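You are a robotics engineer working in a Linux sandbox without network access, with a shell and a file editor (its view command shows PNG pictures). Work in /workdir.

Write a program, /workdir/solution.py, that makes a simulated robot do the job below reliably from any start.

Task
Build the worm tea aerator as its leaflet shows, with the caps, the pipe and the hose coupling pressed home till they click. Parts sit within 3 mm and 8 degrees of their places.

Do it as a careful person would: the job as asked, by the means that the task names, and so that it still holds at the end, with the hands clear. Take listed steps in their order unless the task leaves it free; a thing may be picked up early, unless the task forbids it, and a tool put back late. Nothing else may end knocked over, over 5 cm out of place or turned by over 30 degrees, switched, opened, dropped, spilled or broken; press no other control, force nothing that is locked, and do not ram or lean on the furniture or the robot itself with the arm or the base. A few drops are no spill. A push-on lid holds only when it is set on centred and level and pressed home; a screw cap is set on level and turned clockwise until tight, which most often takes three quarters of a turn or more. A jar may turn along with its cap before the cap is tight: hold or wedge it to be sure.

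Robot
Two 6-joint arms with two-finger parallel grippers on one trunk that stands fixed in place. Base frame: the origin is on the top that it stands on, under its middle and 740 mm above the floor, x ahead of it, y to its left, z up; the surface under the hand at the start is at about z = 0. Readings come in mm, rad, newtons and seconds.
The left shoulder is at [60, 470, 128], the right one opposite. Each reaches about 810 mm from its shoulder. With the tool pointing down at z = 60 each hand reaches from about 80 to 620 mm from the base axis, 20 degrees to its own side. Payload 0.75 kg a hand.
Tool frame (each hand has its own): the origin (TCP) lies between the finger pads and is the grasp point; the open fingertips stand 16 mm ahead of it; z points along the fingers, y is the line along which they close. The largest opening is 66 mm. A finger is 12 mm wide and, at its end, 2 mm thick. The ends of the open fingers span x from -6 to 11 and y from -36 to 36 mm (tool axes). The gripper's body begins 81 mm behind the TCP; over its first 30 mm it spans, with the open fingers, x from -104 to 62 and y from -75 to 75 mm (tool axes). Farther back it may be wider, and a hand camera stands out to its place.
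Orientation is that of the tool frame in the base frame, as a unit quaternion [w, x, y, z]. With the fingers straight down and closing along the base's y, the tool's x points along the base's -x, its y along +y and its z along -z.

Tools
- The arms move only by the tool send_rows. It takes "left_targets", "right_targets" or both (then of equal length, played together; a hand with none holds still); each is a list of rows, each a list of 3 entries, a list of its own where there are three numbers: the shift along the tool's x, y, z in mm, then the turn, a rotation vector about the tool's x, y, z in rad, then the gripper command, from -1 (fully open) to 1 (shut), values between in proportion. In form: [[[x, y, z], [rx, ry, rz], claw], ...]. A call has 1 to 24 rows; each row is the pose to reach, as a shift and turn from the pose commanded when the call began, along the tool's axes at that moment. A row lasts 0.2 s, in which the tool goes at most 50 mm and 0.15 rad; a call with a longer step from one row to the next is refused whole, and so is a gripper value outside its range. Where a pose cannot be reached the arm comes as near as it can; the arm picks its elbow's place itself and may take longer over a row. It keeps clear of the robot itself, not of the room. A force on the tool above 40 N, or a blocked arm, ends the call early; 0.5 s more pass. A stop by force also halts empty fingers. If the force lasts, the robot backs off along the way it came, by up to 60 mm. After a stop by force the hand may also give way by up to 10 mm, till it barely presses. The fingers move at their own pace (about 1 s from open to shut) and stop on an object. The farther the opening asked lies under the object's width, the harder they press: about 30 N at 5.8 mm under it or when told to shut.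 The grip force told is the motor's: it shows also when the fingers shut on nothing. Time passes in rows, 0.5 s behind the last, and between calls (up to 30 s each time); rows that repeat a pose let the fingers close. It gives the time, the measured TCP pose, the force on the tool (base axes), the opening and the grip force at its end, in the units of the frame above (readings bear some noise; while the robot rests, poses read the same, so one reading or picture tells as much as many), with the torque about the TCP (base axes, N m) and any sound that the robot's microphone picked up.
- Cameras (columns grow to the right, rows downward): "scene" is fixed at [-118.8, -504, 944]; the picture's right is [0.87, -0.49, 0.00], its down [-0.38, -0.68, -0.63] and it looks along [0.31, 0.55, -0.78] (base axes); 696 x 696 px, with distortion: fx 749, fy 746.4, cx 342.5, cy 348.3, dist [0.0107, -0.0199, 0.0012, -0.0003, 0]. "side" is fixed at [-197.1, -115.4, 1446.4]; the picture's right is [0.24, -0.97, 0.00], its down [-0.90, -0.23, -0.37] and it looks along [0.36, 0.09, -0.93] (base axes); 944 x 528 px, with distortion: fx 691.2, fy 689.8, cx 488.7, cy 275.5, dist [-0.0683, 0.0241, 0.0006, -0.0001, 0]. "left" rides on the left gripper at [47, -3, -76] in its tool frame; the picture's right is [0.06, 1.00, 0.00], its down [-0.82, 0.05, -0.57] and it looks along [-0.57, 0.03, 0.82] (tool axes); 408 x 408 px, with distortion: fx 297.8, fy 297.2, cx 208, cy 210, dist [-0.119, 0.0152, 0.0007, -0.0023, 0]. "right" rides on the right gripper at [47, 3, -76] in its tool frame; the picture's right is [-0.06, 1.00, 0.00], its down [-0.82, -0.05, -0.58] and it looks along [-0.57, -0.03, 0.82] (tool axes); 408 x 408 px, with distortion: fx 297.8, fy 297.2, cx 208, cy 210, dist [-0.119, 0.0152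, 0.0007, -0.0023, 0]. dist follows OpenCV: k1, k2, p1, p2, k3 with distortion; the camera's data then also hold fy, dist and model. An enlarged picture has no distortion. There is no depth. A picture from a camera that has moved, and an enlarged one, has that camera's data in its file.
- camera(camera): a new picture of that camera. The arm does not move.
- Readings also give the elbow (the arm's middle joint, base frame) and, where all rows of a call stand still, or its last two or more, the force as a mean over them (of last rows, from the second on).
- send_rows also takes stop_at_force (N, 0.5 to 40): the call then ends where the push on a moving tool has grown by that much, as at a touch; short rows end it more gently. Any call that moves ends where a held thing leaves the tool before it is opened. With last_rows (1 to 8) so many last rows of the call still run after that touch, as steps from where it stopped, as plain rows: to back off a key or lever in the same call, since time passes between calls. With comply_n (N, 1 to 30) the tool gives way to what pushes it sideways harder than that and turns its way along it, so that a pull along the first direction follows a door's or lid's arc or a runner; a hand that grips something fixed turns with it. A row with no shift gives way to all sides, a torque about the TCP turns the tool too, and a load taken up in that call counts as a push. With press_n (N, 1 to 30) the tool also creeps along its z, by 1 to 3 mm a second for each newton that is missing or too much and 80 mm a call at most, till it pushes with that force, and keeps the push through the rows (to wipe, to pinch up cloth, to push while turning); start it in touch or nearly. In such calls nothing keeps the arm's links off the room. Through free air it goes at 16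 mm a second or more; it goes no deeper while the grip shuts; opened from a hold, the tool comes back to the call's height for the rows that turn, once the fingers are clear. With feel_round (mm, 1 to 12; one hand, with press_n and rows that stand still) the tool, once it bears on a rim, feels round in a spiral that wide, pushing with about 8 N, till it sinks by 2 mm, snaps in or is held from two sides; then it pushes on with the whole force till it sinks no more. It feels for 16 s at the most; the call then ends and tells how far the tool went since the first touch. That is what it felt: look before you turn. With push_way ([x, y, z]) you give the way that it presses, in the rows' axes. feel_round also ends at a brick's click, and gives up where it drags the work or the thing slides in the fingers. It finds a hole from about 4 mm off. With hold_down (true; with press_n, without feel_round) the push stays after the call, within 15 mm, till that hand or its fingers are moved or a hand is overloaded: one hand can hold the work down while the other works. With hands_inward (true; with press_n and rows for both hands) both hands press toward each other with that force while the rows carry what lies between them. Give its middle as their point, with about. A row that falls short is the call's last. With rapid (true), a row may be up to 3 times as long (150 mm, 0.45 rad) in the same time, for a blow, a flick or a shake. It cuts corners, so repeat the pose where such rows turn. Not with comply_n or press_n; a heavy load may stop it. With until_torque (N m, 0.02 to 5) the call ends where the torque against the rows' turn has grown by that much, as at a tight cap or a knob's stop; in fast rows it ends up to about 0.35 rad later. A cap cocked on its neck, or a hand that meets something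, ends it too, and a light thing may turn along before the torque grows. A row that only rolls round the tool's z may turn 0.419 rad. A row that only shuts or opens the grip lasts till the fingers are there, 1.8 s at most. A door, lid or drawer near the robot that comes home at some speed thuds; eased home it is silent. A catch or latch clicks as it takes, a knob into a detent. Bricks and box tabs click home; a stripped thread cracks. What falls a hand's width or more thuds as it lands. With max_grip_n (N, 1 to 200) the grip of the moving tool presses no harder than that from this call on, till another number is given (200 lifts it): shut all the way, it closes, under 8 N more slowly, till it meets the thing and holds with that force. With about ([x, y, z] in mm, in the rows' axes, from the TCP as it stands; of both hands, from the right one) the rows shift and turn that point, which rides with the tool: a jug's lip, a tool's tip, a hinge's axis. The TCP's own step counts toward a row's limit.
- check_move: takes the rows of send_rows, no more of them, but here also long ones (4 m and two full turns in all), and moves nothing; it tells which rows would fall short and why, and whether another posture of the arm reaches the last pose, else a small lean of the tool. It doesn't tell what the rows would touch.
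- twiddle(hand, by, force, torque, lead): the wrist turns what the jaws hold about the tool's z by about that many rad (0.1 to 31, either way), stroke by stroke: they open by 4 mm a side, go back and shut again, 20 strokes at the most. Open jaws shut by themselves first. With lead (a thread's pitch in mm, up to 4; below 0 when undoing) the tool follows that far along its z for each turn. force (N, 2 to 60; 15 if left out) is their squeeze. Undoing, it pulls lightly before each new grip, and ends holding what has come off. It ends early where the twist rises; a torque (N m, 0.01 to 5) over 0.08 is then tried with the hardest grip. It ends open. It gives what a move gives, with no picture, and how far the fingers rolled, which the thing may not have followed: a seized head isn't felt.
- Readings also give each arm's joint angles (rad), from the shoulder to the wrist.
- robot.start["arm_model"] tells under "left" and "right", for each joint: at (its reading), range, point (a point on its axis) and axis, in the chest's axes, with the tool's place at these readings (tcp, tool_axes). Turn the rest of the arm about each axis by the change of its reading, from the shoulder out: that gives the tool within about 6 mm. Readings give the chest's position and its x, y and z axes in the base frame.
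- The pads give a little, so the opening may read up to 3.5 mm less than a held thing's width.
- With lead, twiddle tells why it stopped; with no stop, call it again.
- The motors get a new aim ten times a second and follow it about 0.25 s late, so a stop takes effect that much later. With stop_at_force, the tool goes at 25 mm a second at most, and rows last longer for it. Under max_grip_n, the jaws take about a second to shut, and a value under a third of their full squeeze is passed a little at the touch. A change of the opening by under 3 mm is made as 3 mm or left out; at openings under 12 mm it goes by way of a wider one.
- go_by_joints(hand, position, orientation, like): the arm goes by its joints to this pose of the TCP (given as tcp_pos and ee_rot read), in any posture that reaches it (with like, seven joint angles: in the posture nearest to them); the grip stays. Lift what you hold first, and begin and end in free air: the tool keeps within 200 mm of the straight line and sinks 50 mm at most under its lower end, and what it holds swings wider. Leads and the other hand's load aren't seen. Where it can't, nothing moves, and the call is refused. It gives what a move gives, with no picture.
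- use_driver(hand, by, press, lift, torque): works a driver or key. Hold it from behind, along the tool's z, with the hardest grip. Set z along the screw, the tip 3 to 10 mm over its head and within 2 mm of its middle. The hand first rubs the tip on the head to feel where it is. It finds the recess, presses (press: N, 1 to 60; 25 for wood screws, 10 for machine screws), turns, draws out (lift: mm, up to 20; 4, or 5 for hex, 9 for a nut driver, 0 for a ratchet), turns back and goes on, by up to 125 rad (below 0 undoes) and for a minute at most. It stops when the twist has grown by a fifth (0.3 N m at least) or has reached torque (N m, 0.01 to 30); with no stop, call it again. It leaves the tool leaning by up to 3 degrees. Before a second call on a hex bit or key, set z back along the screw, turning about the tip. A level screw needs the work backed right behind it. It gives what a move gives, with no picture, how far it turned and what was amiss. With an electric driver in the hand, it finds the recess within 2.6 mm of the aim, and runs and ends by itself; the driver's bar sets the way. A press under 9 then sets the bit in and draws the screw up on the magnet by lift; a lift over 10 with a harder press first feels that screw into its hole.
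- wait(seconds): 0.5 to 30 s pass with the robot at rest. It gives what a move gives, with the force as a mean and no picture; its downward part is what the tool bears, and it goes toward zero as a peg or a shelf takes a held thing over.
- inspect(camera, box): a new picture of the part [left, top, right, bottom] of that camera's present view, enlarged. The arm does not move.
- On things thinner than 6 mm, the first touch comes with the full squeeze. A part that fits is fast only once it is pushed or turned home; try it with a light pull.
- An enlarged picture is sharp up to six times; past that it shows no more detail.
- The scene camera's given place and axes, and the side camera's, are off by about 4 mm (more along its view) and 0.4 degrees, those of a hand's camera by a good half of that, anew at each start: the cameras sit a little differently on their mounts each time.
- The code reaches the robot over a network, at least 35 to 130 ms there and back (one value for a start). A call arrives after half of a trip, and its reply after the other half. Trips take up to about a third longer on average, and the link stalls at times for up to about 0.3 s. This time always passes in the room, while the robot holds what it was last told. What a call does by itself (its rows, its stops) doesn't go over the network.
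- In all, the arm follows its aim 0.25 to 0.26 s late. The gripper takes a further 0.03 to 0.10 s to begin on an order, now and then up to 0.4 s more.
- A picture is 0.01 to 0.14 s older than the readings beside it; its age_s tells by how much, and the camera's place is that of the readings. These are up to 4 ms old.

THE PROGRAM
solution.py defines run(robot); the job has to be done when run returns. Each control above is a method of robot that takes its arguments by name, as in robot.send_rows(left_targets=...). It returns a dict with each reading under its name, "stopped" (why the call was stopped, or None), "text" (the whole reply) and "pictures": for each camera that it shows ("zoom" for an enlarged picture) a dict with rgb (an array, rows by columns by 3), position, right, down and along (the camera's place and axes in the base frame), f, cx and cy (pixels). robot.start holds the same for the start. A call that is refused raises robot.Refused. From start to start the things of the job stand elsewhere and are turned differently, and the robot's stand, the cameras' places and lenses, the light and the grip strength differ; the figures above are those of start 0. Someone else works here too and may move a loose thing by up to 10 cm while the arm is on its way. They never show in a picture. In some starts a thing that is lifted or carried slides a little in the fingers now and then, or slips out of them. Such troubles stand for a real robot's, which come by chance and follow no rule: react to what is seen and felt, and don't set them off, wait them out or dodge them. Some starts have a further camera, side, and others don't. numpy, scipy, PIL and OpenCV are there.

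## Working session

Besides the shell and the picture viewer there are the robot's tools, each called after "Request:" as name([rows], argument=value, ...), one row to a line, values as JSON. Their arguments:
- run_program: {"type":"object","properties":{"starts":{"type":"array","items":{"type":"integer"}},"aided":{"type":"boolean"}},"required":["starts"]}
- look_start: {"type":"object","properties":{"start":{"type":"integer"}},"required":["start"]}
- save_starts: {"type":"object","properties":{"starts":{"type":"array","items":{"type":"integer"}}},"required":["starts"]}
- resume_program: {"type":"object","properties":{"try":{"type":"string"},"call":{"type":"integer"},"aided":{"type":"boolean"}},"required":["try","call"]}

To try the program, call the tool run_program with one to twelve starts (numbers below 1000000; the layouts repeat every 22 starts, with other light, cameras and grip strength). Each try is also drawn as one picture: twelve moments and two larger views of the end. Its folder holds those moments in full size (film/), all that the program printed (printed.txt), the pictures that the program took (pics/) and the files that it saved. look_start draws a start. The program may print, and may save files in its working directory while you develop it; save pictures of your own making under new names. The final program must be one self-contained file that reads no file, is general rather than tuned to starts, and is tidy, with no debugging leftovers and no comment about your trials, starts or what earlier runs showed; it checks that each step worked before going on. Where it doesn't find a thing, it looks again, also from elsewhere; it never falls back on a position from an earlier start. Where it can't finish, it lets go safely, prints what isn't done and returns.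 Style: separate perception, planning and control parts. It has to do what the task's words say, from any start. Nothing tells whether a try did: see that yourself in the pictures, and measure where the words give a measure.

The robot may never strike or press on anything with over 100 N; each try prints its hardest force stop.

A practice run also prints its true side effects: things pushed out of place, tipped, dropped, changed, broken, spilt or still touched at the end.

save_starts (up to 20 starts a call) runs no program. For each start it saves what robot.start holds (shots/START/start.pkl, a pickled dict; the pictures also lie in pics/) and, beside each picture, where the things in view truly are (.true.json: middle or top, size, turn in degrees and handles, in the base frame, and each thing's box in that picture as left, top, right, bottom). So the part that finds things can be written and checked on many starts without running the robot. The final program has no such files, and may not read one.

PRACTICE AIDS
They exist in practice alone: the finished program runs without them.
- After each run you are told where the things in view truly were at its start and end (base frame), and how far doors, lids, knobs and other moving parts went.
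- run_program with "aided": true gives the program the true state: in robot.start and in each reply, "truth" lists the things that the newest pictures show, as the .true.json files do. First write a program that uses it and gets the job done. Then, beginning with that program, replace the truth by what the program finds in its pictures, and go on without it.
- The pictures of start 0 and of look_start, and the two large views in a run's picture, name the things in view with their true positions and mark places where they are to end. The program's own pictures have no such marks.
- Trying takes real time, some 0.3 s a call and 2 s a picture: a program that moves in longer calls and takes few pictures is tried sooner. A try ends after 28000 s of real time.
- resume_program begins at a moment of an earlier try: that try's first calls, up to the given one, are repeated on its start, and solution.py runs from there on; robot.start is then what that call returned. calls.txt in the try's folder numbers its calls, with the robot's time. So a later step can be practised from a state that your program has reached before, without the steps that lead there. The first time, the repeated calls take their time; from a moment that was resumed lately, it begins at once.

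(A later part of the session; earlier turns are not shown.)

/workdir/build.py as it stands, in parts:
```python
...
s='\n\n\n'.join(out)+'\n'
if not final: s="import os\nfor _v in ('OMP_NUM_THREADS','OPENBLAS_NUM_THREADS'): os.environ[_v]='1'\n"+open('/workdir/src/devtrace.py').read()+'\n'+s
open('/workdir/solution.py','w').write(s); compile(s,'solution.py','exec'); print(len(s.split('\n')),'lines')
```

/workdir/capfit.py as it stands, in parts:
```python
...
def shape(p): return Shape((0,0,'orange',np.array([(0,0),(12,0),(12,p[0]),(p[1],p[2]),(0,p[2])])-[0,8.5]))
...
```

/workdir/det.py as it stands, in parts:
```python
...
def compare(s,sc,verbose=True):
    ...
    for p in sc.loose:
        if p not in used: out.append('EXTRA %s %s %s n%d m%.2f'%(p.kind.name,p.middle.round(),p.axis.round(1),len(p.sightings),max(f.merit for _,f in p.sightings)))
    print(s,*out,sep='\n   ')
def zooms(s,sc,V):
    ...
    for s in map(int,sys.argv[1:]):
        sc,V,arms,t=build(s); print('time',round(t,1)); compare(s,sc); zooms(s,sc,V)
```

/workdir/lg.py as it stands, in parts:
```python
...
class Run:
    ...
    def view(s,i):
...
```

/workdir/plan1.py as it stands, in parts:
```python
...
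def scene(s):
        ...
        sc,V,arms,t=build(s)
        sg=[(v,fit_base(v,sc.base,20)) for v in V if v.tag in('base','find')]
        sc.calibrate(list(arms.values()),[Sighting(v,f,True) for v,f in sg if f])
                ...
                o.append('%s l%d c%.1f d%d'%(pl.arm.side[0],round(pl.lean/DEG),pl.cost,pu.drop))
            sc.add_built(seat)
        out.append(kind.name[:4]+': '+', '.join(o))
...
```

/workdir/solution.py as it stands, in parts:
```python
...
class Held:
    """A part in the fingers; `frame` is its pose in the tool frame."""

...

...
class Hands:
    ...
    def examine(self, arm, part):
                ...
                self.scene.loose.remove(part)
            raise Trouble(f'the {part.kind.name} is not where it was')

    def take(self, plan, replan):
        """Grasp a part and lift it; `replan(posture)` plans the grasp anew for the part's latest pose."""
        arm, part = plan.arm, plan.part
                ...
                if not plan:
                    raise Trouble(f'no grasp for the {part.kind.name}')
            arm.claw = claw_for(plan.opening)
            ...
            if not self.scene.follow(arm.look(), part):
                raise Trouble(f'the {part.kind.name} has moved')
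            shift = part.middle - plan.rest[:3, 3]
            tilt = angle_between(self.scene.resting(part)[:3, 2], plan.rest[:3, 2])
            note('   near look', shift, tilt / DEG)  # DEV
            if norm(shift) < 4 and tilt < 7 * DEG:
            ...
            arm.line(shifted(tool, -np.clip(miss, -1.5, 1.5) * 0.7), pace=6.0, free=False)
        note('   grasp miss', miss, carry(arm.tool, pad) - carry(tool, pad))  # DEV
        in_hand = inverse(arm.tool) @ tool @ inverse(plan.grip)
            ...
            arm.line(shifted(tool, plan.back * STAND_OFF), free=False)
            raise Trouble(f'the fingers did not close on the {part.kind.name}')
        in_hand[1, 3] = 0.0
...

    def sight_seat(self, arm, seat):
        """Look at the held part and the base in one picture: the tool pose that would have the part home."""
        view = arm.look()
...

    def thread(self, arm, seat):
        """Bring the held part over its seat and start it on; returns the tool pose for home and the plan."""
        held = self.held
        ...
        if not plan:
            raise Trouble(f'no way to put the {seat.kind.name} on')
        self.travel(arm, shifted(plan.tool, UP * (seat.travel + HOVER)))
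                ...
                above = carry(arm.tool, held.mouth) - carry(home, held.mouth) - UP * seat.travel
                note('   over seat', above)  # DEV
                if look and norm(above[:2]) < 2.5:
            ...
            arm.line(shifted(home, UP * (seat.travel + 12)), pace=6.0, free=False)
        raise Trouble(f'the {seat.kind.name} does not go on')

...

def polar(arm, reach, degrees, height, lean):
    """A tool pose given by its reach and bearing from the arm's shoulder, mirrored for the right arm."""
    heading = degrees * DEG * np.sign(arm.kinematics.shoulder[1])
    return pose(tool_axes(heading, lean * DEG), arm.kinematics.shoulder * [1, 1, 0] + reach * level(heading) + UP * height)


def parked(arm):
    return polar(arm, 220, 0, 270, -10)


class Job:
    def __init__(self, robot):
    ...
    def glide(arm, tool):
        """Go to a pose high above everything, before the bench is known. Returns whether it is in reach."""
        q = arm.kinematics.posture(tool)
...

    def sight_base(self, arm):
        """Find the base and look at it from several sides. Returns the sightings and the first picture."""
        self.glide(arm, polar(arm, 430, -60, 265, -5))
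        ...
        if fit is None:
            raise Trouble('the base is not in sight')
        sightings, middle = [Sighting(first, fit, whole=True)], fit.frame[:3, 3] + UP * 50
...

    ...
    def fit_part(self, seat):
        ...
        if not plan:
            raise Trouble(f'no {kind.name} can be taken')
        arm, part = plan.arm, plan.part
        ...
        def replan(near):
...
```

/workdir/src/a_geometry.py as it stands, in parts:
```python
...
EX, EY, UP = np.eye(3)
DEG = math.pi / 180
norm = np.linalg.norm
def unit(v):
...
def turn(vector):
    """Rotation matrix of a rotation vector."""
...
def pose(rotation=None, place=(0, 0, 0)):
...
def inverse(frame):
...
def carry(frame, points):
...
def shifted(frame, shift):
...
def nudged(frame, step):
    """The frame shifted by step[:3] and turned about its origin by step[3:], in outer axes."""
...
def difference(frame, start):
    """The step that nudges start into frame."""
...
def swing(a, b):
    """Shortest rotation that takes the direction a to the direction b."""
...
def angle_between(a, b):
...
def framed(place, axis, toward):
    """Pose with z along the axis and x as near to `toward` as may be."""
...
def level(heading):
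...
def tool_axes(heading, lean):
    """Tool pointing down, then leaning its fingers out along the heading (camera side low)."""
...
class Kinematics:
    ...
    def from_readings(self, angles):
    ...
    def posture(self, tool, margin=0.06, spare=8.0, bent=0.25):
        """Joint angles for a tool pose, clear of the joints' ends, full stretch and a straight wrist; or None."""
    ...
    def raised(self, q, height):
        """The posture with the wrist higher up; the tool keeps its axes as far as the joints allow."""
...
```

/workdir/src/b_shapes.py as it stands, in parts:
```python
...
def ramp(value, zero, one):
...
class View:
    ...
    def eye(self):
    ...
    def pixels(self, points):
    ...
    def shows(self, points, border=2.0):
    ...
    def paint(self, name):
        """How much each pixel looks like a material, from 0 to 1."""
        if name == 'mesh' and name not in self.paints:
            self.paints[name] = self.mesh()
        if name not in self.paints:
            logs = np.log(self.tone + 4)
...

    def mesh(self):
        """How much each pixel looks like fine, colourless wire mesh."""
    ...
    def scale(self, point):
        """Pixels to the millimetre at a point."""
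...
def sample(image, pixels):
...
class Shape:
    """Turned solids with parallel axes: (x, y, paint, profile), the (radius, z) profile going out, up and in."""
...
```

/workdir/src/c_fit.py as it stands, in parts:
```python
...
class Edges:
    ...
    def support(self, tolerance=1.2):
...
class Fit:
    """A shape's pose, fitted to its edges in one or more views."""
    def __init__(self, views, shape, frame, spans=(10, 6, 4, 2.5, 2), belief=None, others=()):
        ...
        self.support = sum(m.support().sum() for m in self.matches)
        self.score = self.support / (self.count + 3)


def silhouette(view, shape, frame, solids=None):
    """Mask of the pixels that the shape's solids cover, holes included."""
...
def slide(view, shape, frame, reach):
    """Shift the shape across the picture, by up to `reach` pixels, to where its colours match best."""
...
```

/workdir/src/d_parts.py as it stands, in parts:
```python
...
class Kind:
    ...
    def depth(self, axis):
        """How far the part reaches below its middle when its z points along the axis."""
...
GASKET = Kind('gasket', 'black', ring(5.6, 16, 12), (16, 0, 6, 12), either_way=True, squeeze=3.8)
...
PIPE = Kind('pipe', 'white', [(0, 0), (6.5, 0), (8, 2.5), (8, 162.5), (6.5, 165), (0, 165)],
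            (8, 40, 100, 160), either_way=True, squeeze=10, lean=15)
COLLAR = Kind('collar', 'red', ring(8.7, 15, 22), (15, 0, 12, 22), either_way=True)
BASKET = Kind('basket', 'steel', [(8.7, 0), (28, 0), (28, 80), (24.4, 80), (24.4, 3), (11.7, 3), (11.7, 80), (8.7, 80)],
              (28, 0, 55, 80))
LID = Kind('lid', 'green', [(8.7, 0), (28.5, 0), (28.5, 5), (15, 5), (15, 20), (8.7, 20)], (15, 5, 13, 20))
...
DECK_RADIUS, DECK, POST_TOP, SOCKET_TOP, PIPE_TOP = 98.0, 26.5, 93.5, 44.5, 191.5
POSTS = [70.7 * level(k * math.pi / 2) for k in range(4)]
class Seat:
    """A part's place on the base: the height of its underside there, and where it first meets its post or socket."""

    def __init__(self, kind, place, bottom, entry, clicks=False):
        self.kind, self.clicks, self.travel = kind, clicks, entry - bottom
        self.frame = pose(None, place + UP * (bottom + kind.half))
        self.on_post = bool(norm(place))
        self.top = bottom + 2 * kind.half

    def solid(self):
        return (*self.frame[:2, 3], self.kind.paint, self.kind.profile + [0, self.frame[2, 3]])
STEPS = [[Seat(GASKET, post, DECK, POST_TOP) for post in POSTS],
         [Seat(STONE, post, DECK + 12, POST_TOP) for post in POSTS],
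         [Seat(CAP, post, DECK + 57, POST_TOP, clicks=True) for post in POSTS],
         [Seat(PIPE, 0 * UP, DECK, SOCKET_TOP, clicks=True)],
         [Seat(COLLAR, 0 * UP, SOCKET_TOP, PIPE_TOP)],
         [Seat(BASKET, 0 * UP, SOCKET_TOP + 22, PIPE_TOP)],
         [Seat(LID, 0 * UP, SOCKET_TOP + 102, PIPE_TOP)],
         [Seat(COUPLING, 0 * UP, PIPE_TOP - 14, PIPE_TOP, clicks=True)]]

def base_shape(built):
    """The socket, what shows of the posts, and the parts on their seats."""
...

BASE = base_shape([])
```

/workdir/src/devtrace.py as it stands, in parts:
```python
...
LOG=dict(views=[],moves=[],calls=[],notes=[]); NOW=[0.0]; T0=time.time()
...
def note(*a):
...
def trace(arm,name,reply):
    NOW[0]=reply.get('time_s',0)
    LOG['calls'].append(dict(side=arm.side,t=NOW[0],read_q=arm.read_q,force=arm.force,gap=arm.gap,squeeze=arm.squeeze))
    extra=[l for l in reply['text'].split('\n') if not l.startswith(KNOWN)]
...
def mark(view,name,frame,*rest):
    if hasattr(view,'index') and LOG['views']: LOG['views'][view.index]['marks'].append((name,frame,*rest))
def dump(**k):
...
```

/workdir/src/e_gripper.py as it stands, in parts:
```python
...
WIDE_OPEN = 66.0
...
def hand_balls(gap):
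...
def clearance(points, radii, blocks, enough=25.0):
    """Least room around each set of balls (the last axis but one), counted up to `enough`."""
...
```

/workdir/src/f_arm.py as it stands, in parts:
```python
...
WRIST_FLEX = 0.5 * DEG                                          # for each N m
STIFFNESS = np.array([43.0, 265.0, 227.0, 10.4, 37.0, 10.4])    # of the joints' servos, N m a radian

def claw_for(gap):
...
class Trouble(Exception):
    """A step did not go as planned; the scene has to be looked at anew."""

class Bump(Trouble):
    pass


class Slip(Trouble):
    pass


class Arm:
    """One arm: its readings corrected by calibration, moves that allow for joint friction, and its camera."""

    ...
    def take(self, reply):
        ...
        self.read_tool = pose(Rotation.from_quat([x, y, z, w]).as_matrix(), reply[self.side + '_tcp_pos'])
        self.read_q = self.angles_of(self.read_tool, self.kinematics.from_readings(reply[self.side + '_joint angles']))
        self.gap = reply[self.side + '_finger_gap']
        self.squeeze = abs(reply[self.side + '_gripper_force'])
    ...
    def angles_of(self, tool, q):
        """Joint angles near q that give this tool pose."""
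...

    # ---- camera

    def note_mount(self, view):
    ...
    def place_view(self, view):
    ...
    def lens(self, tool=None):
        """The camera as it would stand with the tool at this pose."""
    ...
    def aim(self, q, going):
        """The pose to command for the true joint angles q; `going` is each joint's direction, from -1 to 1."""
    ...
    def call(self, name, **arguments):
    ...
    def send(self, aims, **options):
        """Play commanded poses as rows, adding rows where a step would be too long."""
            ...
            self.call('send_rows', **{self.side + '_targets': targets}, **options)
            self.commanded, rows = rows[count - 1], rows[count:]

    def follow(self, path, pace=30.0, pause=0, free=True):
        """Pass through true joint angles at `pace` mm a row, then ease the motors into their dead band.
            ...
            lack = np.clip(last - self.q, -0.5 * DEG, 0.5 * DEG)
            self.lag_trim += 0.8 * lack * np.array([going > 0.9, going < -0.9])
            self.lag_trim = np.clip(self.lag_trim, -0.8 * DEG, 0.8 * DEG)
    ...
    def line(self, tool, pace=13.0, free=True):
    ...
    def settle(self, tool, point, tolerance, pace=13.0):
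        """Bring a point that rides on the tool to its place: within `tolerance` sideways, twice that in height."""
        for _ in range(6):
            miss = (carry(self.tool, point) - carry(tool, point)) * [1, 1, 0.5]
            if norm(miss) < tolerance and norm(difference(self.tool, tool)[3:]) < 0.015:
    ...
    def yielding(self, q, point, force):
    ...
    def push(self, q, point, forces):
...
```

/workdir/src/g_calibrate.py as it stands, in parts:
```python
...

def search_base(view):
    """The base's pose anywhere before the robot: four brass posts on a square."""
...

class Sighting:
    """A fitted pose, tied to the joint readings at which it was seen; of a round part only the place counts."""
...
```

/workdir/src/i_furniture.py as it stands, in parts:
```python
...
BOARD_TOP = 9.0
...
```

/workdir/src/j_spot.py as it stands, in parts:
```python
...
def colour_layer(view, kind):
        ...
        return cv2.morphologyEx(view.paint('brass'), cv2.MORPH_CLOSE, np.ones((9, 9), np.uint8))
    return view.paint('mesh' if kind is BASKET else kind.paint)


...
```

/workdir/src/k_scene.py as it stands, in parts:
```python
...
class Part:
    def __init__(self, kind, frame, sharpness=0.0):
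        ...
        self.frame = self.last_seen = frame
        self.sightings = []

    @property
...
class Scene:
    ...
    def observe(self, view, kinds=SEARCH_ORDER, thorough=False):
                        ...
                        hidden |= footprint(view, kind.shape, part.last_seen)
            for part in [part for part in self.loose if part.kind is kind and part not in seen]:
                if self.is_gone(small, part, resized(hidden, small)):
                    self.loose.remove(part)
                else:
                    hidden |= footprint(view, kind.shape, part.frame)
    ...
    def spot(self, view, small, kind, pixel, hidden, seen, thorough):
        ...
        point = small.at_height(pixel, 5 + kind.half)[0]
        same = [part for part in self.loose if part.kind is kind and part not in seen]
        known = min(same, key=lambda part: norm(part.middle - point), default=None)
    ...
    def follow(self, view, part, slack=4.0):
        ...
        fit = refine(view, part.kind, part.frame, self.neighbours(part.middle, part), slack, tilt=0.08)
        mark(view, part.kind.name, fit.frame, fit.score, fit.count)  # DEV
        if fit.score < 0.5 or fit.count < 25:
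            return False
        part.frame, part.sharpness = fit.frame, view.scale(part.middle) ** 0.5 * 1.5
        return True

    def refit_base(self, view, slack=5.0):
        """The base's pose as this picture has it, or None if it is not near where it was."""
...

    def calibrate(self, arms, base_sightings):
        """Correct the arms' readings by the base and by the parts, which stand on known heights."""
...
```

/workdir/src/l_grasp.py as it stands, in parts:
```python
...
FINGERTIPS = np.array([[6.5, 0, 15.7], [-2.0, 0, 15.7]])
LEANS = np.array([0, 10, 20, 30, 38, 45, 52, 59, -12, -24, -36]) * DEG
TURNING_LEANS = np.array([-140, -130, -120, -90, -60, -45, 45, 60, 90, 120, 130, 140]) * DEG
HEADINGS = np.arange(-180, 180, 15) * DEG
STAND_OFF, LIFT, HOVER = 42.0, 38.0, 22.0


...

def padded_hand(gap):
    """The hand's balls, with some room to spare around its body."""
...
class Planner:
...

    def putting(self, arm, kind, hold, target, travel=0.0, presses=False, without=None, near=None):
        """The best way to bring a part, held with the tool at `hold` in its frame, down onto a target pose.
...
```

View /workdir/tmp/m.png

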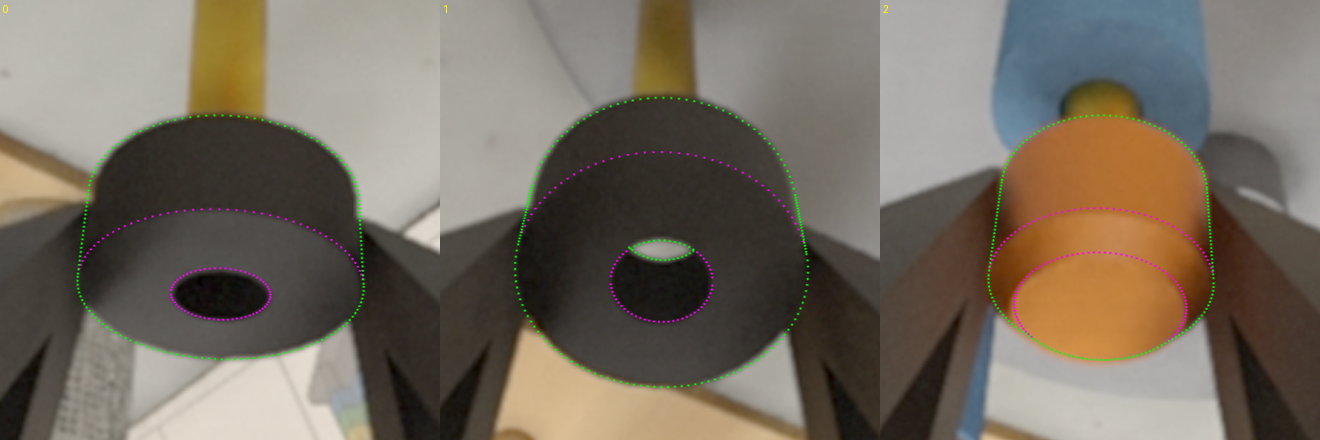

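```bash
cd /workdir && cp -r src tmp/src_009 && python3 - <<'E'
def sub(f,a,b,n=1):
    s=open(f).read(); assert a in s,(f,a); open(f,'w').write(s.replace(a,b,n))
# ---- arm
f='src/f_arm.py'
sub(f,"[43.0, 265.0, 227.0, 10.4, 37.0, 10.4]","[60.0, 240.0, 310.0, 15.0, 100.0, 15.0]")
sub(f,"""        self.read_q = self.angles_of(self.read_tool, self.kinematics.from_readings(reply[self.side + '_joint angles']))
""","""        self.joint_readings = [float(angle) for angle in reply[self.side + '_joint angles']]
        self.read_q = self.angles_of(self.read_tool, self.kinematics.from_readings(self.joint_readings))
""")
sub(f,"""    def follow(self, path""",'''    def pin(self):
        """Command the present pose outright, so that rows count from a known pose again."""
        goal = self.aim(self.q, np.zeros(6))
        x, y, z, w = Rotation.from_matrix(goal[:3, :3]).as_quat().tolist()
        self.call('go_by_joints', hand=self.side, position=goal[:3, 3].tolist(), orientation=[w, x, y, z],
                  like=self.joint_readings)
        self.commanded = goal

    def rise(self, height):
        """Straight up from wherever a stop has left the hand."""
        self.send([shifted(self.commanded, UP * min(h, height)) for h in np.arange(8, height + 24, 8)])
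        self.pin()

    def follow(self, path''')
sub(f,"self.lag_trim += 0.8 * lack","self.lag_trim += 0.4 * lack")
sub(f,"""within `tolerance` sideways, twice that in height.\"\"\"
        for _ in range(6):
            miss = (carry(self.tool, point) - carry(tool, point)) * [1, 1, 0.5]""","""within `tolerance` sideways, thrice that in height.\"\"\"
        for _ in range(5):
            miss = (carry(self.tool, point) - carry(tool, point)) / [1, 1, 3]""")
sub(f,"""            self.commanded, rows = rows[count - 1], rows[count:]
""","""            self.commanded, rows = rows[count - 1], rows[count:]
            LOG['calls'][-1]['commanded'] = self.commanded  # DEV
""")
# ---- parts
f='src/d_parts.py'
sub(f,"(28, 0, 55, 80))","(28, 0, 32, 80))")
sub(f,"(8, 40, 100, 160), either_way=True, squeeze=10, lean=15)","(8, 40, 100, 160), either_way=True, squeeze=10, lean=10)")
sub(f,'''    """A part's place on the base: the height of its underside there, and where it first meets its post or socket."""

    def __init__(self, kind, place, bottom, entry, clicks=False):
        self.kind, self.clicks, self.travel = kind, clicks, entry - bottom
        self.frame = pose(None, place + UP * (bottom + kind.half))
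        self.on_post = bool(norm(place))
''','''    """A part's place on the base: the height of its underside there, and where it first meets its post or socket.

    Parts that click have a `thumb`: the gap of the fingertips that press on them, and the height at which they bear."""

    def __init__(self, kind, place, bottom, entry, thumb=None):
        self.kind, self.thumb, self.travel = kind, thumb, entry - bottom
        self.clicks = thumb is not None
        self.frame = pose(None, place + UP * (bottom + kind.half))
''')
sub(f,"DECK + 57, POST_TOP, clicks=True)","DECK + 57, POST_TOP, thumb=(5, 17))")
sub(f,"SOCKET_TOP, clicks=True)","SOCKET_TOP, thumb=(0, 165))")
sub(f,"PIPE_TOP, clicks=True)","PIPE_TOP, thumb=(17, 21))")
sub(f,"\n\n\nBASE = base_shape([])","")
# ---- fit
f='src/c_fit.py'
sub(f,"""        self.score = self.support / (self.count + 3)
""","""        self.score = self.support / (self.count + 3)
        outline = np.concatenate([m.support()[m.outline] for m in self.matches] + [np.zeros(3)])
        self.outline_score = outline.mean()
""")
# ---- base search
f='src/g_calibrate.py'
s=open(f).read(); a=s.index('def search_base'); b=s.index('class Sighting')
s=s[:a]+'''def search_base(view, shape):
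    """The base's pose anywhere before the robot: four posts on a square, bare or with parts on them."""
    colours = [view.paint(name) for name in set(shape.paints) & {'brass', 'blue', 'orange'}]
    colour = cv2.GaussianBlur(np.max(colours, axis=0) * (1 - view.covered), (0, 0), 1.5)
    step = 2.0
    x, y = np.meshgrid(np.arange(40, 620, step), np.arange(-340, 340, step), indexing='ij')
    evidence = np.zeros(x.shape, np.float32)
    for z in np.linspace(DECK + 16, POST_TOP - 6, 6):
        points = np.stack([x, y, np.full(x.shape, z)], -1)
        evidence += sample(colour, view.pixels(points)) * view.shows(points) / 6
    evidence = np.clip(evidence - cv2.blur(evidence, (13, 13) if len(colours) == 1 else (25, 25)), 0, 0.45)
    evidence = cv2.GaussianBlur(cv2.dilate(evidence, np.ones((5, 5), np.uint8)), (0, 0), 1.5)
    best = (0, None)
    for heading in np.arange(0, 90, 3) * DEG:
        shifts = np.round(np.array(POSTS) @ turn(UP * heading).T / step).astype(int)
        total = sum(np.roll(evidence, (-dx, -dy), (0, 1)) for dx, dy, _ in shifts)
        cell = np.unravel_index(np.argmax(total), total.shape)
        if total[cell] > best[0]:
            best = (total[cell], pose(turn(UP * heading), (x[cell], y[cell], 0)))
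    if best[1] is None:
        return None
    fits = [fit_base(view, shape, best[1] @ pose(turn(UP * k * math.pi / 2)), reach=6) for k in range(4)]
    return max(filter(None, fits), key=lambda fit: fit.score, default=None)


def fit_base(view, shape, guess, reach=40):
    fit = Fit([view], shape, slide(view, shape, guess, reach), spans=(10, 8, 6, 4, 2.5, 2, 2))
    return fit if fit.score > 0.5 and fit.count > 60 else None


'''+s[b:]
open(f,'w').write(s)
# ---- gasket layer
f='src/j_spot.py'
sub(f,'''    return view.paint('mesh' if kind is BASKET else kind.paint)
''','''    if kind is GASKET:
        return view.paint('rubber')
    return view.paint('mesh' if kind is BASKET else kind.paint)
''')
f='src/b_shapes.py'
sub(f,"""        if name == 'mesh' and name not in self.paints:
            self.paints[name] = self.mesh()
""","""        if name in ('mesh', 'rubber') and name not in self.paints:
            self.paints[name] = getattr(self, name)()
""")
sub(f,'''    def mesh(self):''','''    def rubber(self):
        """How much each pixel looks like a small black thing, and not like a shadow."""
        light = self.tone.max(2)
        size = int(45 * self.focal[0] / max(self.eye[2], 60.0)) | 1
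        around = cv2.morphologyEx(light, cv2.MORPH_CLOSE, np.ones((size, size), np.uint8))
        around = np.maximum(around, 100 * cv2.dilate(self.covered, np.ones((size // 2 | 1,) * 2, np.uint8)))
        return self.paint('black') * ramp(light / (around + 1), 0.85, 0.68).astype(np.float32)

    def mesh(self):''')
E
grep -n "BASE\b" src/*.py *.py | grep -v "^solution" | head -20
```

```text
src/k_scene.py:54:        self.built, self.base_shape = [], BASE
cal1.py:3:BASE=base_shape(R=96,H=22,rp=5,pr=70.7,ph=67,sr=16,sh=18,hr=8.35,ch=2.75,cr=1.5)
cal1.py:4:BASE=Shape(*[(x,y,p,pr) for (x,y,pr),p in zip(BASE.solids,BASE.paints)][1:])
cal1.py:17:        F=Fit([v],BASE,slide(v,BASE,B0,45),spans=(10,8,6,4,2.5,2,2))
cal1.py:21:        if i%7==0: ims.append(draw(v,BASE,F.frame))
lg.py:16:            b=s.L.get('built'); return base_shape([STEPS[i][j] for i,j in b[:m[4]]]) if b else BASE
```

```bash
cd /workdir && python3 - <<'E'
def sub(f,a,b,n=1):
    s=open(f).read(); assert a in s,(f,a); open(f,'w').write(s.replace(a,b,n))
f='src/b_shapes.py'
sub(f,"""        around = cv2.morphologyEx(light, cv2.MORPH_CLOSE, np.ones((size, size), np.uint8))
        around = np.maximum(around, 100 * cv2.dilate(self.covered, np.ones((size // 2 | 1,) * 2, np.uint8)))
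""","""        around = np.where(self.covered > 0.3, np.float32(100), light)
        around = cv2.morphologyEx(around, cv2.MORPH_CLOSE, np.ones((size, size), np.uint8))
""")
f='src/k_scene.py'
sub(f,"""        self.sightings = []
""","""        self.sightings, self.failures = [], 0
""")
sub(f,"""        self.built, self.base_shape = [], BASE

    def add_built(self, seat):
        self.built.append(seat)
        self.base_shape = base_shape(self.built)
""","""        self.built, self.base_shape = [], base_shape([])

    def set_built(self, seat, filled=True):
        self.built = [other for other in self.built if other is not seat] + [seat] * filled
        self.base_shape = base_shape(self.built)

    def parts(self, kind):
        return [part for part in self.loose if part.kind is kind]

    def forget(self, part):
        self.loose = [other for other in self.loose if other is not part]
""")
sub(f,"""            for part in [part for part in self.loose if part.kind is kind and part not in seen]:
                if self.is_gone(small, part, resized(hidden, small)):
                    self.loose.remove(part)
""","""            for part in [part for part in self.parts(kind) if part not in seen]:
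                if self.is_gone(small, part, resized(hidden, small)):
                    self.forget(part)
""")
sub(f,"same = [part for part in self.loose if part.kind is kind and part not in seen]","same = [part for part in self.parts(kind) if part not in seen]")
sub(f,"""        mark(view, part.kind.name, fit.frame, fit.score, fit.count)  # DEV
        if fit.score < 0.5 or fit.count < 25:
            return False
""","""        mark(view, part.kind.name, fit.frame, fit.score, fit.count)  # DEV
        note('   follow', fit.score, fit.outline_score, fit.count, fit.frame[:3, 3] - part.middle)  # DEV
        if max(fit.score, fit.outline_score - 0.05) < 0.45 or fit.count < 25:
            return False
""")
s=open(f).read(); a=s.index('    def refit_base'); b=s.index('    def calibrate')
s=s[:a]+'''    def refit_base(self, view, without=None, doubt=6.0):
        """The base's pose as this picture has it; it is expected within about `doubt` mm of where it was."""
        shape = base_shape([seat for seat in self.built if seat is not without]) if without else self.base_shape
        first = float(np.clip(5 * view.scale(self.base[:3, 3] + UP * 70), 5, 20))
        belief = (self.base, firmness([doubt, doubt, 1.5], [0.006, 0.006, 0.008]))
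        fit = Fit([view], shape, self.base, (first, first, 0.7 * first, 0.45 * first, 3, 2, 2), belief)
        mark(view, 'base', fit.frame, fit.score, fit.count, shape)  # DEV
        note('   base', fit.score, fit.count, difference(fit.frame, self.base) * [1, 1, 1, 57, 57, 57])  # DEV
        if fit.score < 0.45 or fit.count < 40:
            raise Lost('the base is not where it was')
        self.base = levelled(fit.frame)
        return fit.frame

    def find_base(self, view):
        """Search a wide picture for the base, which may have been moved. Returns whether it shows."""
        fits = [fit_base(view, self.base_shape, self.base), search_base(view, self.base_shape)]
        fit = max(filter(None, fits), key=lambda fit: fit.score, default=None)
        if fit:
            options = [fit.frame @ pose(turn(UP * k * math.pi / 2)) for k in range(4)]
            scores = [Fit([view], self.base_shape, frame, (2,)).score - 0.03 * norm(difference(frame, self.base)[3:])
                      for frame in options]
            self.base = levelled(options[int(np.argmax(scores))])
        return fit is not None

    def find_pipe(self, views):
        """Look for the pipe in its holder."""
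        for board in self.boards:
            if board.pegs is LARGE_PEGS and not self.parts(PIPE):
                frame = pose(None, carry(board.frame, HOLDER + UP * (BOARD_TOP + PIPE.half)))
                fit = Fit(views, PIPE.shape, frame, (6, 4, 3, 2), (frame, firmness([4, 4, 1], 0.03)),
                          self.neighbours(frame[:3, 3]))
                note('   pipe', fit.score, fit.count, difference(fit.frame, frame) * [1, 1, 1, 57, 57, 57])  # DEV
                if fit.score > 0.25 or fit.count < 30:
                    self.loose.append(Part(PIPE, fit.frame))

'''+s[b:]
open(f,'w').write(s)
sub('src/f_arm.py',"""class Arm:
""","""class Lost(Trouble):
    pass


class Arm:
""")
sub('src/f_arm.py',"""class Bump(Trouble):
    pass""",'''class Bump(Trouble):
    """The hand has met something."""''')
sub('src/f_arm.py',"""class Slip(Trouble):
    pass""",'''class Slip(Trouble):
    """The part has left the fingers."""''')
sub('src/f_arm.py',"""class Lost(Trouble):
    pass""",'''class Lost(Trouble):
    """The base is not where it was."""''')

f='src/l_grasp.py'
sub(f,"TURNING_LEANS = np.array([-140, -130, -120, -90, -60, -45, 45, 60, 90, 120, 130, 140]) * DEG",
      "TURNING_LEANS = np.array([0, 20, 38, 45, 52, 70, 90, 110, 136, 141, -24, -38, -45, -70, -90, -110, -128, -134]) * DEG")
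sub(f,"STAND_OFF, LIFT, HOVER = 42.0, 38.0, 22.0\n","""STAND_OFF, LIFT, HOVER, RELEASE = 42.0, 38.0, 22.0, 9.0
# Ways to vary a grip: its extra cost, how deep and how high it takes the part, and the room that the open fingers leave.
GRIP_VARIANTS = ((0, 3, 0, 13), (0.1, 9, 0, 13), (0.5, 9, 1.5, 13), (0.9, 9, 0, 8), (1.3, 9, 3, 13), (1.5, 9, 1.5, 8))
""")
s=open(f).read(); a=s.index('    def putting')
s=s[:a]+'''    def putting(self, arm, kind, hold, target, travel=0.0, presses=False, without=None, near=None, rating=None):
        """The best way to bring a part, held with the tool at `hold` in its frame, down onto a target pose.

        The part may be turned about the vertical, at the cost of `rating(pose)`. It slides `travel` mm from the first
        touch; where the hand cannot follow so far, it is let go `drop` mm early."""
        floors, things = self.scene.floors(), self.things(arm, without)
        above = max(travel + HOVER, (kind.depth(-target[:3, 2]) - (target[:3, :3] @ hold[:3, 3])[2]) + 28)
        heights = np.linspace(above, 0, int(above / 7) + 2)
        most = 0.0 if presses else max(travel - 22, 0.0)
        hand = padded_hand(min(kind.width + RELEASE, WIDE_OPEN))
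        options = []
        for heading in HEADINGS + bearing(arm, target[:3, 3]):
            frame = pose(turn(UP * heading) @ target[:3, :3], target[:3, 3])
            tool = frame @ hold
            q = arm.kinematics.posture(shifted(tool, UP * above)) if tool[2, 2] < -0.48 else None
            if q is not None:
                give = np.abs(arm.yielding(q, carry(inverse(hold), kind.mouth), -UP * (30 if presses else 10)))
                cost = strain(arm, q) + 12 * (give[3] + give[5]) + (0 if near is None else min(sweep(arm, q, near) / 100, 1.5))
                options.append((cost + (rating(frame) if rating else 0), tool))

        def rest_of(tool):
            way = self.postures(arm, [shifted(tool, UP * h) for h in heights])
            room = room_along(arm, way, hand, things)
            free = (room > 1.0) & (room_along(arm, way, hand, floors) > 0.7)
            count = int(np.argmin(np.r_[free, False]))
            if not count or heights[count - 1] > most:
                return None
            while count > 1 and room[count - 1] < 3 and heights[count - 2] <= most and heights[count - 1] > 0:
                count -= 1
            drop = heights[count - 1]
            return drop / 25 + ramp(room[:count].min(), 4, 1), Plan(arm, tool, drop=drop, above=above)
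        return cheapest([option for option in options if option[0] < math.inf], rest_of)

    def seating(self, arm, seat, hold, without=None, near=None):
        """The best way onto a seat; grips that hide the part's mouth or tip it out of the picture cost more."""
        plan = self.putting(arm, seat.kind, hold, pose(None, carry(self.scene.base, seat.frame[:3, 3])),
                            seat.travel, seat.clicks, without, near)
        if plan:
            plan.cost += 0.7 * ((lean_of(hold) - seat.kind.lean) / (30 * DEG)) ** 2
        return plan

    def free_spots(self, arm, kind, near, without=None):
        """Bare places of the bench with room around them and within easy reach, the handiest first."""
        points = Grid(20.0, (80, 480), (-540, 541)).points(0).reshape(-1, 3)
        blocks = self.things(arm, without) + self.scene.floors()[1:]
        room = clearance(points[:, None] + UP * 6, np.zeros(1), blocks, enough=kind.size + 70) - kind.size
        reach = norm((points - arm.kinematics.shoulder)[:, :2], axis=1)
        cost = 3 * ramp(room, 65, 12) ** 2 + ((reach - 370) / 150) ** 2 + norm((points - near)[:, :2], axis=1) / 400
        cost[(room < 12) | ~self.scene.on_bench(points)] = math.inf
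        found = []
        while cost.min() < math.inf and len(found) < 3:
            found.append(points[np.argmin(cost)])
            cost[norm(points - found[-1], axis=1) < 70] = math.inf
        return found

    def shelving(self, arm, kind, hold, spots, without=None, near=None):
        """The best way to set a held part down: upright if the grip allows it, else lying so that it is easy to take."""
        def handiness(frame):
            q = arm.kinematics.posture(framed(frame[:3, 3], frame[:3, 2], -UP) @ grip(kind, 55 * DEG, 6.0))
            return math.inf if q is None else 1.5 + strain(arm, q)
        lean = lean_of(hold)
        for spot in spots:
            if abs(lean) < 62 * DEG and kind is not PIPE:
                plan = self.putting(arm, kind, hold, pose(None, spot + UP * kind.half), without=without, near=near)
                if plan:
                    return plan
            if 28 * DEG < abs(lean) < 152 * DEG:
                lying = framed(spot + UP * kind.radius, EX, -UP * np.sign(lean))
                plan = self.putting(arm, kind, hold, lying, without=without, near=near, rating=handiness)
                if plan:
                    return plan
        return None

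    def best_taking(self, parts, use, leans, near, arms):
        """The best grasp of any of the parts; those on the deck go first, and those that have given trouble last."""
        plans = [self.taking(arm, part, use(arm, part), leans, near) for part in parts for arm in arms or self.arms
                 if norm((part.middle - arm.kinematics.shoulder)[:2]) < 760]
        return min(filter(None, plans), default=None,
                   key=lambda plan: plan.cost + plan.part.failures - 5 * (self.scene.ground(plan.part.middle) == DECK))

    def direct(self, parts, seat, near=None, arms=None):
        """The best grasp from which one of the parts can go straight onto the seat."""
        def use(arm, part):
            return lambda hold: self.seating(arm, seat, hold, part)
        return self.best_taking(parts, use, LEANS, near, arms)

    def staging(self, parts, near=None, arms=None):
        """The best grasp with which one of the parts can be set down elsewhere, more handily."""
        def use(arm, part):
            spots = self.free_spots(arm, part.kind, part.middle, part)
            return lambda hold: self.shelving(arm, part.kind, hold, spots, part)
        return self.best_taking(parts, use, TURNING_LEANS, near, arms)

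    def thumbing(self, arm, point):
        """A tool pose with the fingertips bearing on the point from above."""
        options = []
        for lean, heading in itertools.product((0, 12, 24), HEADINGS):
            axes = tool_axes(heading, lean * DEG)
            tool = pose(axes, point - axes @ THUMB)
            q = arm.kinematics.posture(shifted(tool, UP * HOVER))
            if q is not None and arm.kinematics.posture(tool) is not None:
                options.append((strain(arm, q) + lean / 40, (tool, q)))
        things = self.things(arm)
        return cheapest(options, lambda option: room_along(arm, [option[1]], hand_balls(0), things)[0] > 8
                        and (0, Plan(arm, option[0])))
'''
s=s.replace('''def padded_hand(gap):''','''def lean_of(hold):
    return math.atan2(hold[0, 2], -hold[2, 2])


def lift_of(kind, frame):
    """The first move after the grip: the pipe is drawn out of its holder, all else goes straight up."""
    standing = kind is PIPE and abs(frame[2, 2]) > 0.9
    return frame[:3, 2] * np.sign(frame[2, 2]) * (LIFT + 20) if standing else UP * LIFT


def padded_hand(gap):''').replace("LEANS = np.array([0, 10,","THUMB = FINGERTIPS.mean(0)\nLEANS = np.array([0, 10,",1)
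open(f,'w').write(s)
E
cat > src/m_hand.py <<'E'
from l_grasp import *  # DEV

# ======================================================================================
# Control: taking parts and putting them on, guided by the hand's camera
# ======================================================================================

CLICK = 'snap'
MOST_PUSH = 33.0


class Held:
    """A part in the fingers; `frame` is its pose in the tool frame."""

    def __init__(self, kind, frame):
        self.kind = kind
        self.place(frame)

    def place(self, frame):
        axis = unit(frame[:3, 2])
        self.frame = framed(frame[:3, 3], axis, np.cross(EY, axis))

    @property
    def mouth(self):
        return carry(self.frame, self.kind.mouth)

    def refit(self, view):
        """Measure how the part sits in the fingers, and hide it in the picture. Returns whether it shows."""
        axes, expected = view.tool[:3, :3], view.tool @ self.frame

        def tried(guess, slack):
            belief = (guess, firmness([slack, 0.5, slack], [0.02, 0.04 * slack, 0.02], axes))
            return Fit([view], self.kind.shape, guess, (5 * slack, 3.5 * slack, 6, 4, 2.5, 2), belief)
        fit = tried(expected, 2.0)
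        if fit.score < 0.55:
            for pitch, shift in itertools.product((-0.5, -0.25, 0, 0.25, 0.5), (0, -6)):
                other = tried(nudged(expected, np.r_[UP * shift, axes[:, 1] * pitch]), 4.0)
                fit = other if other.score > fit.score + 0.08 else fit
        mark(view, 'held ' + self.kind.name, fit.frame, fit.score, fit.count)  # DEV
        note('   held', fit.score, fit.count, difference(inverse(view.tool) @ fit.frame, self.frame) * [1, 1, 1, 57, 57, 57])  # DEV
        if fit.score > 0.3:
            self.place(inverse(view.tool) @ fit.frame)
        view.covered = np.maximum(view.covered, footprint(view, self.kind.shape, view.tool @ self.frame))
        return fit.score > 0.3


class Hands:
    """The skills of both arms; one works at a time."""

    def __init__(self, arms, scene, planner):
        self.arms, self.scene, self.planner = arms, scene, planner
        self.arm, self.held = arms[0], None

    def use(self, arm):
        """Let this arm work, with the other one out of its way."""
        if arm is not self.arm:
            self.park()
            self.arm = arm

    def park(self):
        if norm(self.arm.tool[:3, 3] - parked(self.arm)[:3, 3]) > 30:
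            self.travel(parked(self.arm))

    def travel(self, tool):
        way = self.planner.way(self.arm, tool, self.held)
        self.arm.lag_trim *= 0.5
        self.arm.follow(way, pause=1)

    def look_at(self, point, distance=185.0, spare=25.0, avoid=()):
        self.travel(self.planner.viewpoint(self.arm, point, distance, spare, self.held, avoid))
        view = self.arm.look()
        if self.held:
            self.held.refit(view)
        return view

    def examine(self, part):
        """A close look at a part and what is around it, from a second side if the first leaves doubt."""
        scene, sides = self.scene, []
        for _ in range(2):
            view = self.look_at(part.middle, 150 + 1.5 * part.kind.size, part.kind.size, sides)
            sides.append(view.tool)
            for board in scene.boards:
                if board.covers(part.middle, 40):
                    board.refit(view)
            if part in scene.observe(view) or part in scene.loose and scene.follow(view, part):
                return
            if part not in scene.loose:
                break
        scene.forget(part)
        raise Missing(f'the {part.kind.name} is not where it was', part.middle)

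    def take(self, plan, replan):
        """Grasp a part and lift it; `replan(posture)` plans the grasp anew for the part's latest pose."""
        arm, part = self.arm, plan.part
        for attempt in range(3):
            if attempt:
                plan = replan(arm.q)
                if not plan:
                    raise Trouble(f'no grasp for the {part.kind.name}')
            arm.claw = claw_for(plan.opening)
            self.travel(shifted(plan.tool, plan.back * STAND_OFF))
            if not self.scene.follow(arm.look(), part):
                raise Trouble(f'the {part.kind.name} has moved')
            shift = part.middle - plan.rest[:3, 3]
            tilt = angle_between(self.scene.resting(part)[:3, 2], plan.rest[:3, 2])
            note('   near look', shift, tilt / DEG)  # DEV
            if norm(shift) < 4 and tilt < 7 * DEG:
                break
        tool, pad = shifted(plan.tool, shift), np.array([PAD_MIDDLE, 0, 9.0])
        arm.settle(shifted(tool, plan.back * 14), pad, 1.5)
        arm.line(tool, pace=5.0, free=False)
        for _ in range(2):
            miss = carry(arm.tool, pad) - carry(tool, pad)
            note('   grasp miss', miss)  # DEV
            if norm(miss) > 1.5:
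                arm.line(shifted(tool, -np.clip(miss, -1.5, 1.5) * 0.4), pace=5.0, free=False)
        in_hand = inverse(arm.tool) @ tool @ inverse(plan.grip)
        arm.set_gap(part.kind.width - part.kind.squeeze)
        note('   gap', arm.gap, 'squeeze', arm.squeeze)  # DEV
        if not arm.holds(part.kind.width):
            arm.set_gap(plan.opening)
            arm.line(shifted(tool, plan.back * STAND_OFF), free=False)
            raise Trouble(f'the fingers did not close on the {part.kind.name}')
        in_hand[1, 3] = 0.0
        self.held = Held(part.kind, in_hand)
        self.scene.forget(part)
        arm.line(shifted(tool, lift_of(part.kind, plan.rest)), pace=9.0, free=False)

    def sight_held(self):
        """A picture in which the held part is measured."""
        view = self.arm.look()
        if not self.arm.holds(self.held.kind.width):
            raise Slip(f'the {self.held.kind.name} has left the fingers')
        if not self.held.refit(view):
            raise Trouble(f'the {self.held.kind.name} does not show clearly in the fingers')
        return view

    def let_go(self):
        width, self.held = self.held.kind.width, None
        self.arm.set_gap(width + RELEASE)

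    def set_down(self):
        """Put the held part on a bare place of the bench."""
        arm, held, kind = self.arm, self.held, self.held.kind
        spots = self.planner.free_spots(arm, kind, arm.tool[:3, 3])
        plan = None
        for _ in range(2):
            plan = self.planner.shelving(arm, kind, inverse(held.frame), spots, near=arm.q if plan else None) or plan
            if not plan:
                raise Trouble(f'no place to set the {kind.name} down')
            self.travel(shifted(plan.tool, UP * plan.above))
            frame = plan.tool @ held.frame
            held.refit(arm.look())
            if angle_between((plan.tool @ held.frame)[:3, 2], frame[:3, 2]) < 4 * DEG:
                break
        frame = plan.tool @ held.frame
        tool = shifted(plan.tool, UP * (kind.depth(frame[:3, 2]) - frame[2, 3]))
        arm.settle(shifted(tool, UP * 9), held.frame[:3, 3], 1.5)
        arm.line(shifted(tool, -UP * 0.7), pace=3.5, free=False)
        part = Part(kind, arm.tool @ held.frame)
        note('   set down', part.middle, part.axis, 'force', arm.force)  # DEV
        self.scene.loose.append(part)
        self.let_go()
        arm.line(shifted(tool, UP * plan.above), free=False)

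    def sight_seat(self, seat, doubt):
        """Look at the held part and the base in one picture: the tool pose that would have the part home."""
        tool = self.arm.tool
        home = self.scene.refit_base(self.sight_held(), doubt=doubt) @ seat.frame
        rotation = swing(tool[:3, :3] @ self.held.frame[:3, 2], home[:3, 2]) @ tool[:3, :3]
        return pose(rotation, home[:3, 3] - rotation @ self.held.frame[:3, 3])

    def thread(self, seat):
        """Bring the held part over its seat and start it on; returns the tool pose for home and the plan."""
        arm, held = self.arm, self.held
        plan = self.planner.seating(arm, seat, inverse(held.frame))
        if not plan:
            raise Trouble(f'no way to put the {seat.kind.name} on')
        note('   seating lean', lean_of(inverse(held.frame)) / DEG, 'drop', plan.drop, 'q', arm.kinematics.posture(plan.tool), 'cost', plan.cost)  # DEV
        self.travel(shifted(plan.tool, UP * (seat.travel + HOVER)))

        def offset():
            return carry(arm.tool, held.mouth) - carry(home, held.mouth) - UP * seat.travel
        for attempt, probe in enumerate((0, 0, 1.3, -1.3, 0)):
            for look in range(4):
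                home = self.sight_seat(seat, 2.0 if look or attempt else 6.0)
                note('   over seat', offset())  # DEV
                if norm(offset()[:2]) < 2.5 and offset()[2] < 14:
                    break
                arm.settle(shifted(home, UP * (seat.travel + 8)), held.mouth, 1.5, pace=7.0)
            aim = shifted(home, probe * unit((carry(home, held.mouth) - arm.lens(home).eye) * [1, 1, 0]))
            arm.settle(shifted(aim, UP * (seat.travel + 3)), held.mouth, 0.75, pace=4.0)
            note('   settled', offset())  # DEV
            arm.line(shifted(aim, UP * (seat.travel - 8)), pace=3.0, free=False)
            note('   sunk', offset(), 'force', arm.force, 'sight', unit(carry(arm.tool, held.mouth) - arm.lens().eye))  # DEV
            if offset()[2] < -4.5:
                return shifted(home, offset() * [0.5, 0.5, 0]), plan
            arm.line(shifted(home, UP * (seat.travel + 10)), pace=6.0, free=False)
        raise Trouble(f'the {seat.kind.name} does not go on')

    def press(self, tool, point):
        """Push down on a point of the tool with a growing force until there is a click. Returns whether there was."""
        arm = self.arm
        q = arm.kinematics.posture(tool, margin=0.0, spare=0.5, bent=0.05)
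        last = 0
        for most in (8, 14, 20, 25, 30, 34, 38, 42):
            if CLICK in arm.heard or norm(arm.force) > MOST_PUSH:
                break
            arm.push(q, point, [-UP * force for force in np.linspace(last, most, 4)[1:]])
            note('   press', most, carry(arm.tool, point) - carry(tool, point), difference(arm.tool, tool)[3:] / DEG, 'force', arm.force)  # DEV
            last = most
        arm.push(q, point, [-UP * force for force in np.linspace(last, 0, 4)])
        return CLICK in arm.heard

    def slide_home(self, seat, home, plan):
        """Slide or press the threaded part onto its seat, let go and draw back."""
        arm = self.arm
        if seat.clicks:
            arm.line(home, pace=3.5, free=False)
            self.press(home, self.held.mouth)
        else:
            arm.line(shifted(home, UP * (plan.drop + 8)), pace=10.0, free=False)
            arm.line(shifted(home, UP * (plan.drop + 0.7)), pace=4.0, free=False)
        note('   down', plan.drop, carry(arm.tool, self.held.mouth) - carry(home, self.held.mouth), 'force', arm.force)  # DEV
        self.let_go()
        arm.line(shifted(home, UP * plan.above), free=False)

    def press_from_above(self, seat, height):
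        """Press a part that stands `height` above its seat home with the fingertips."""
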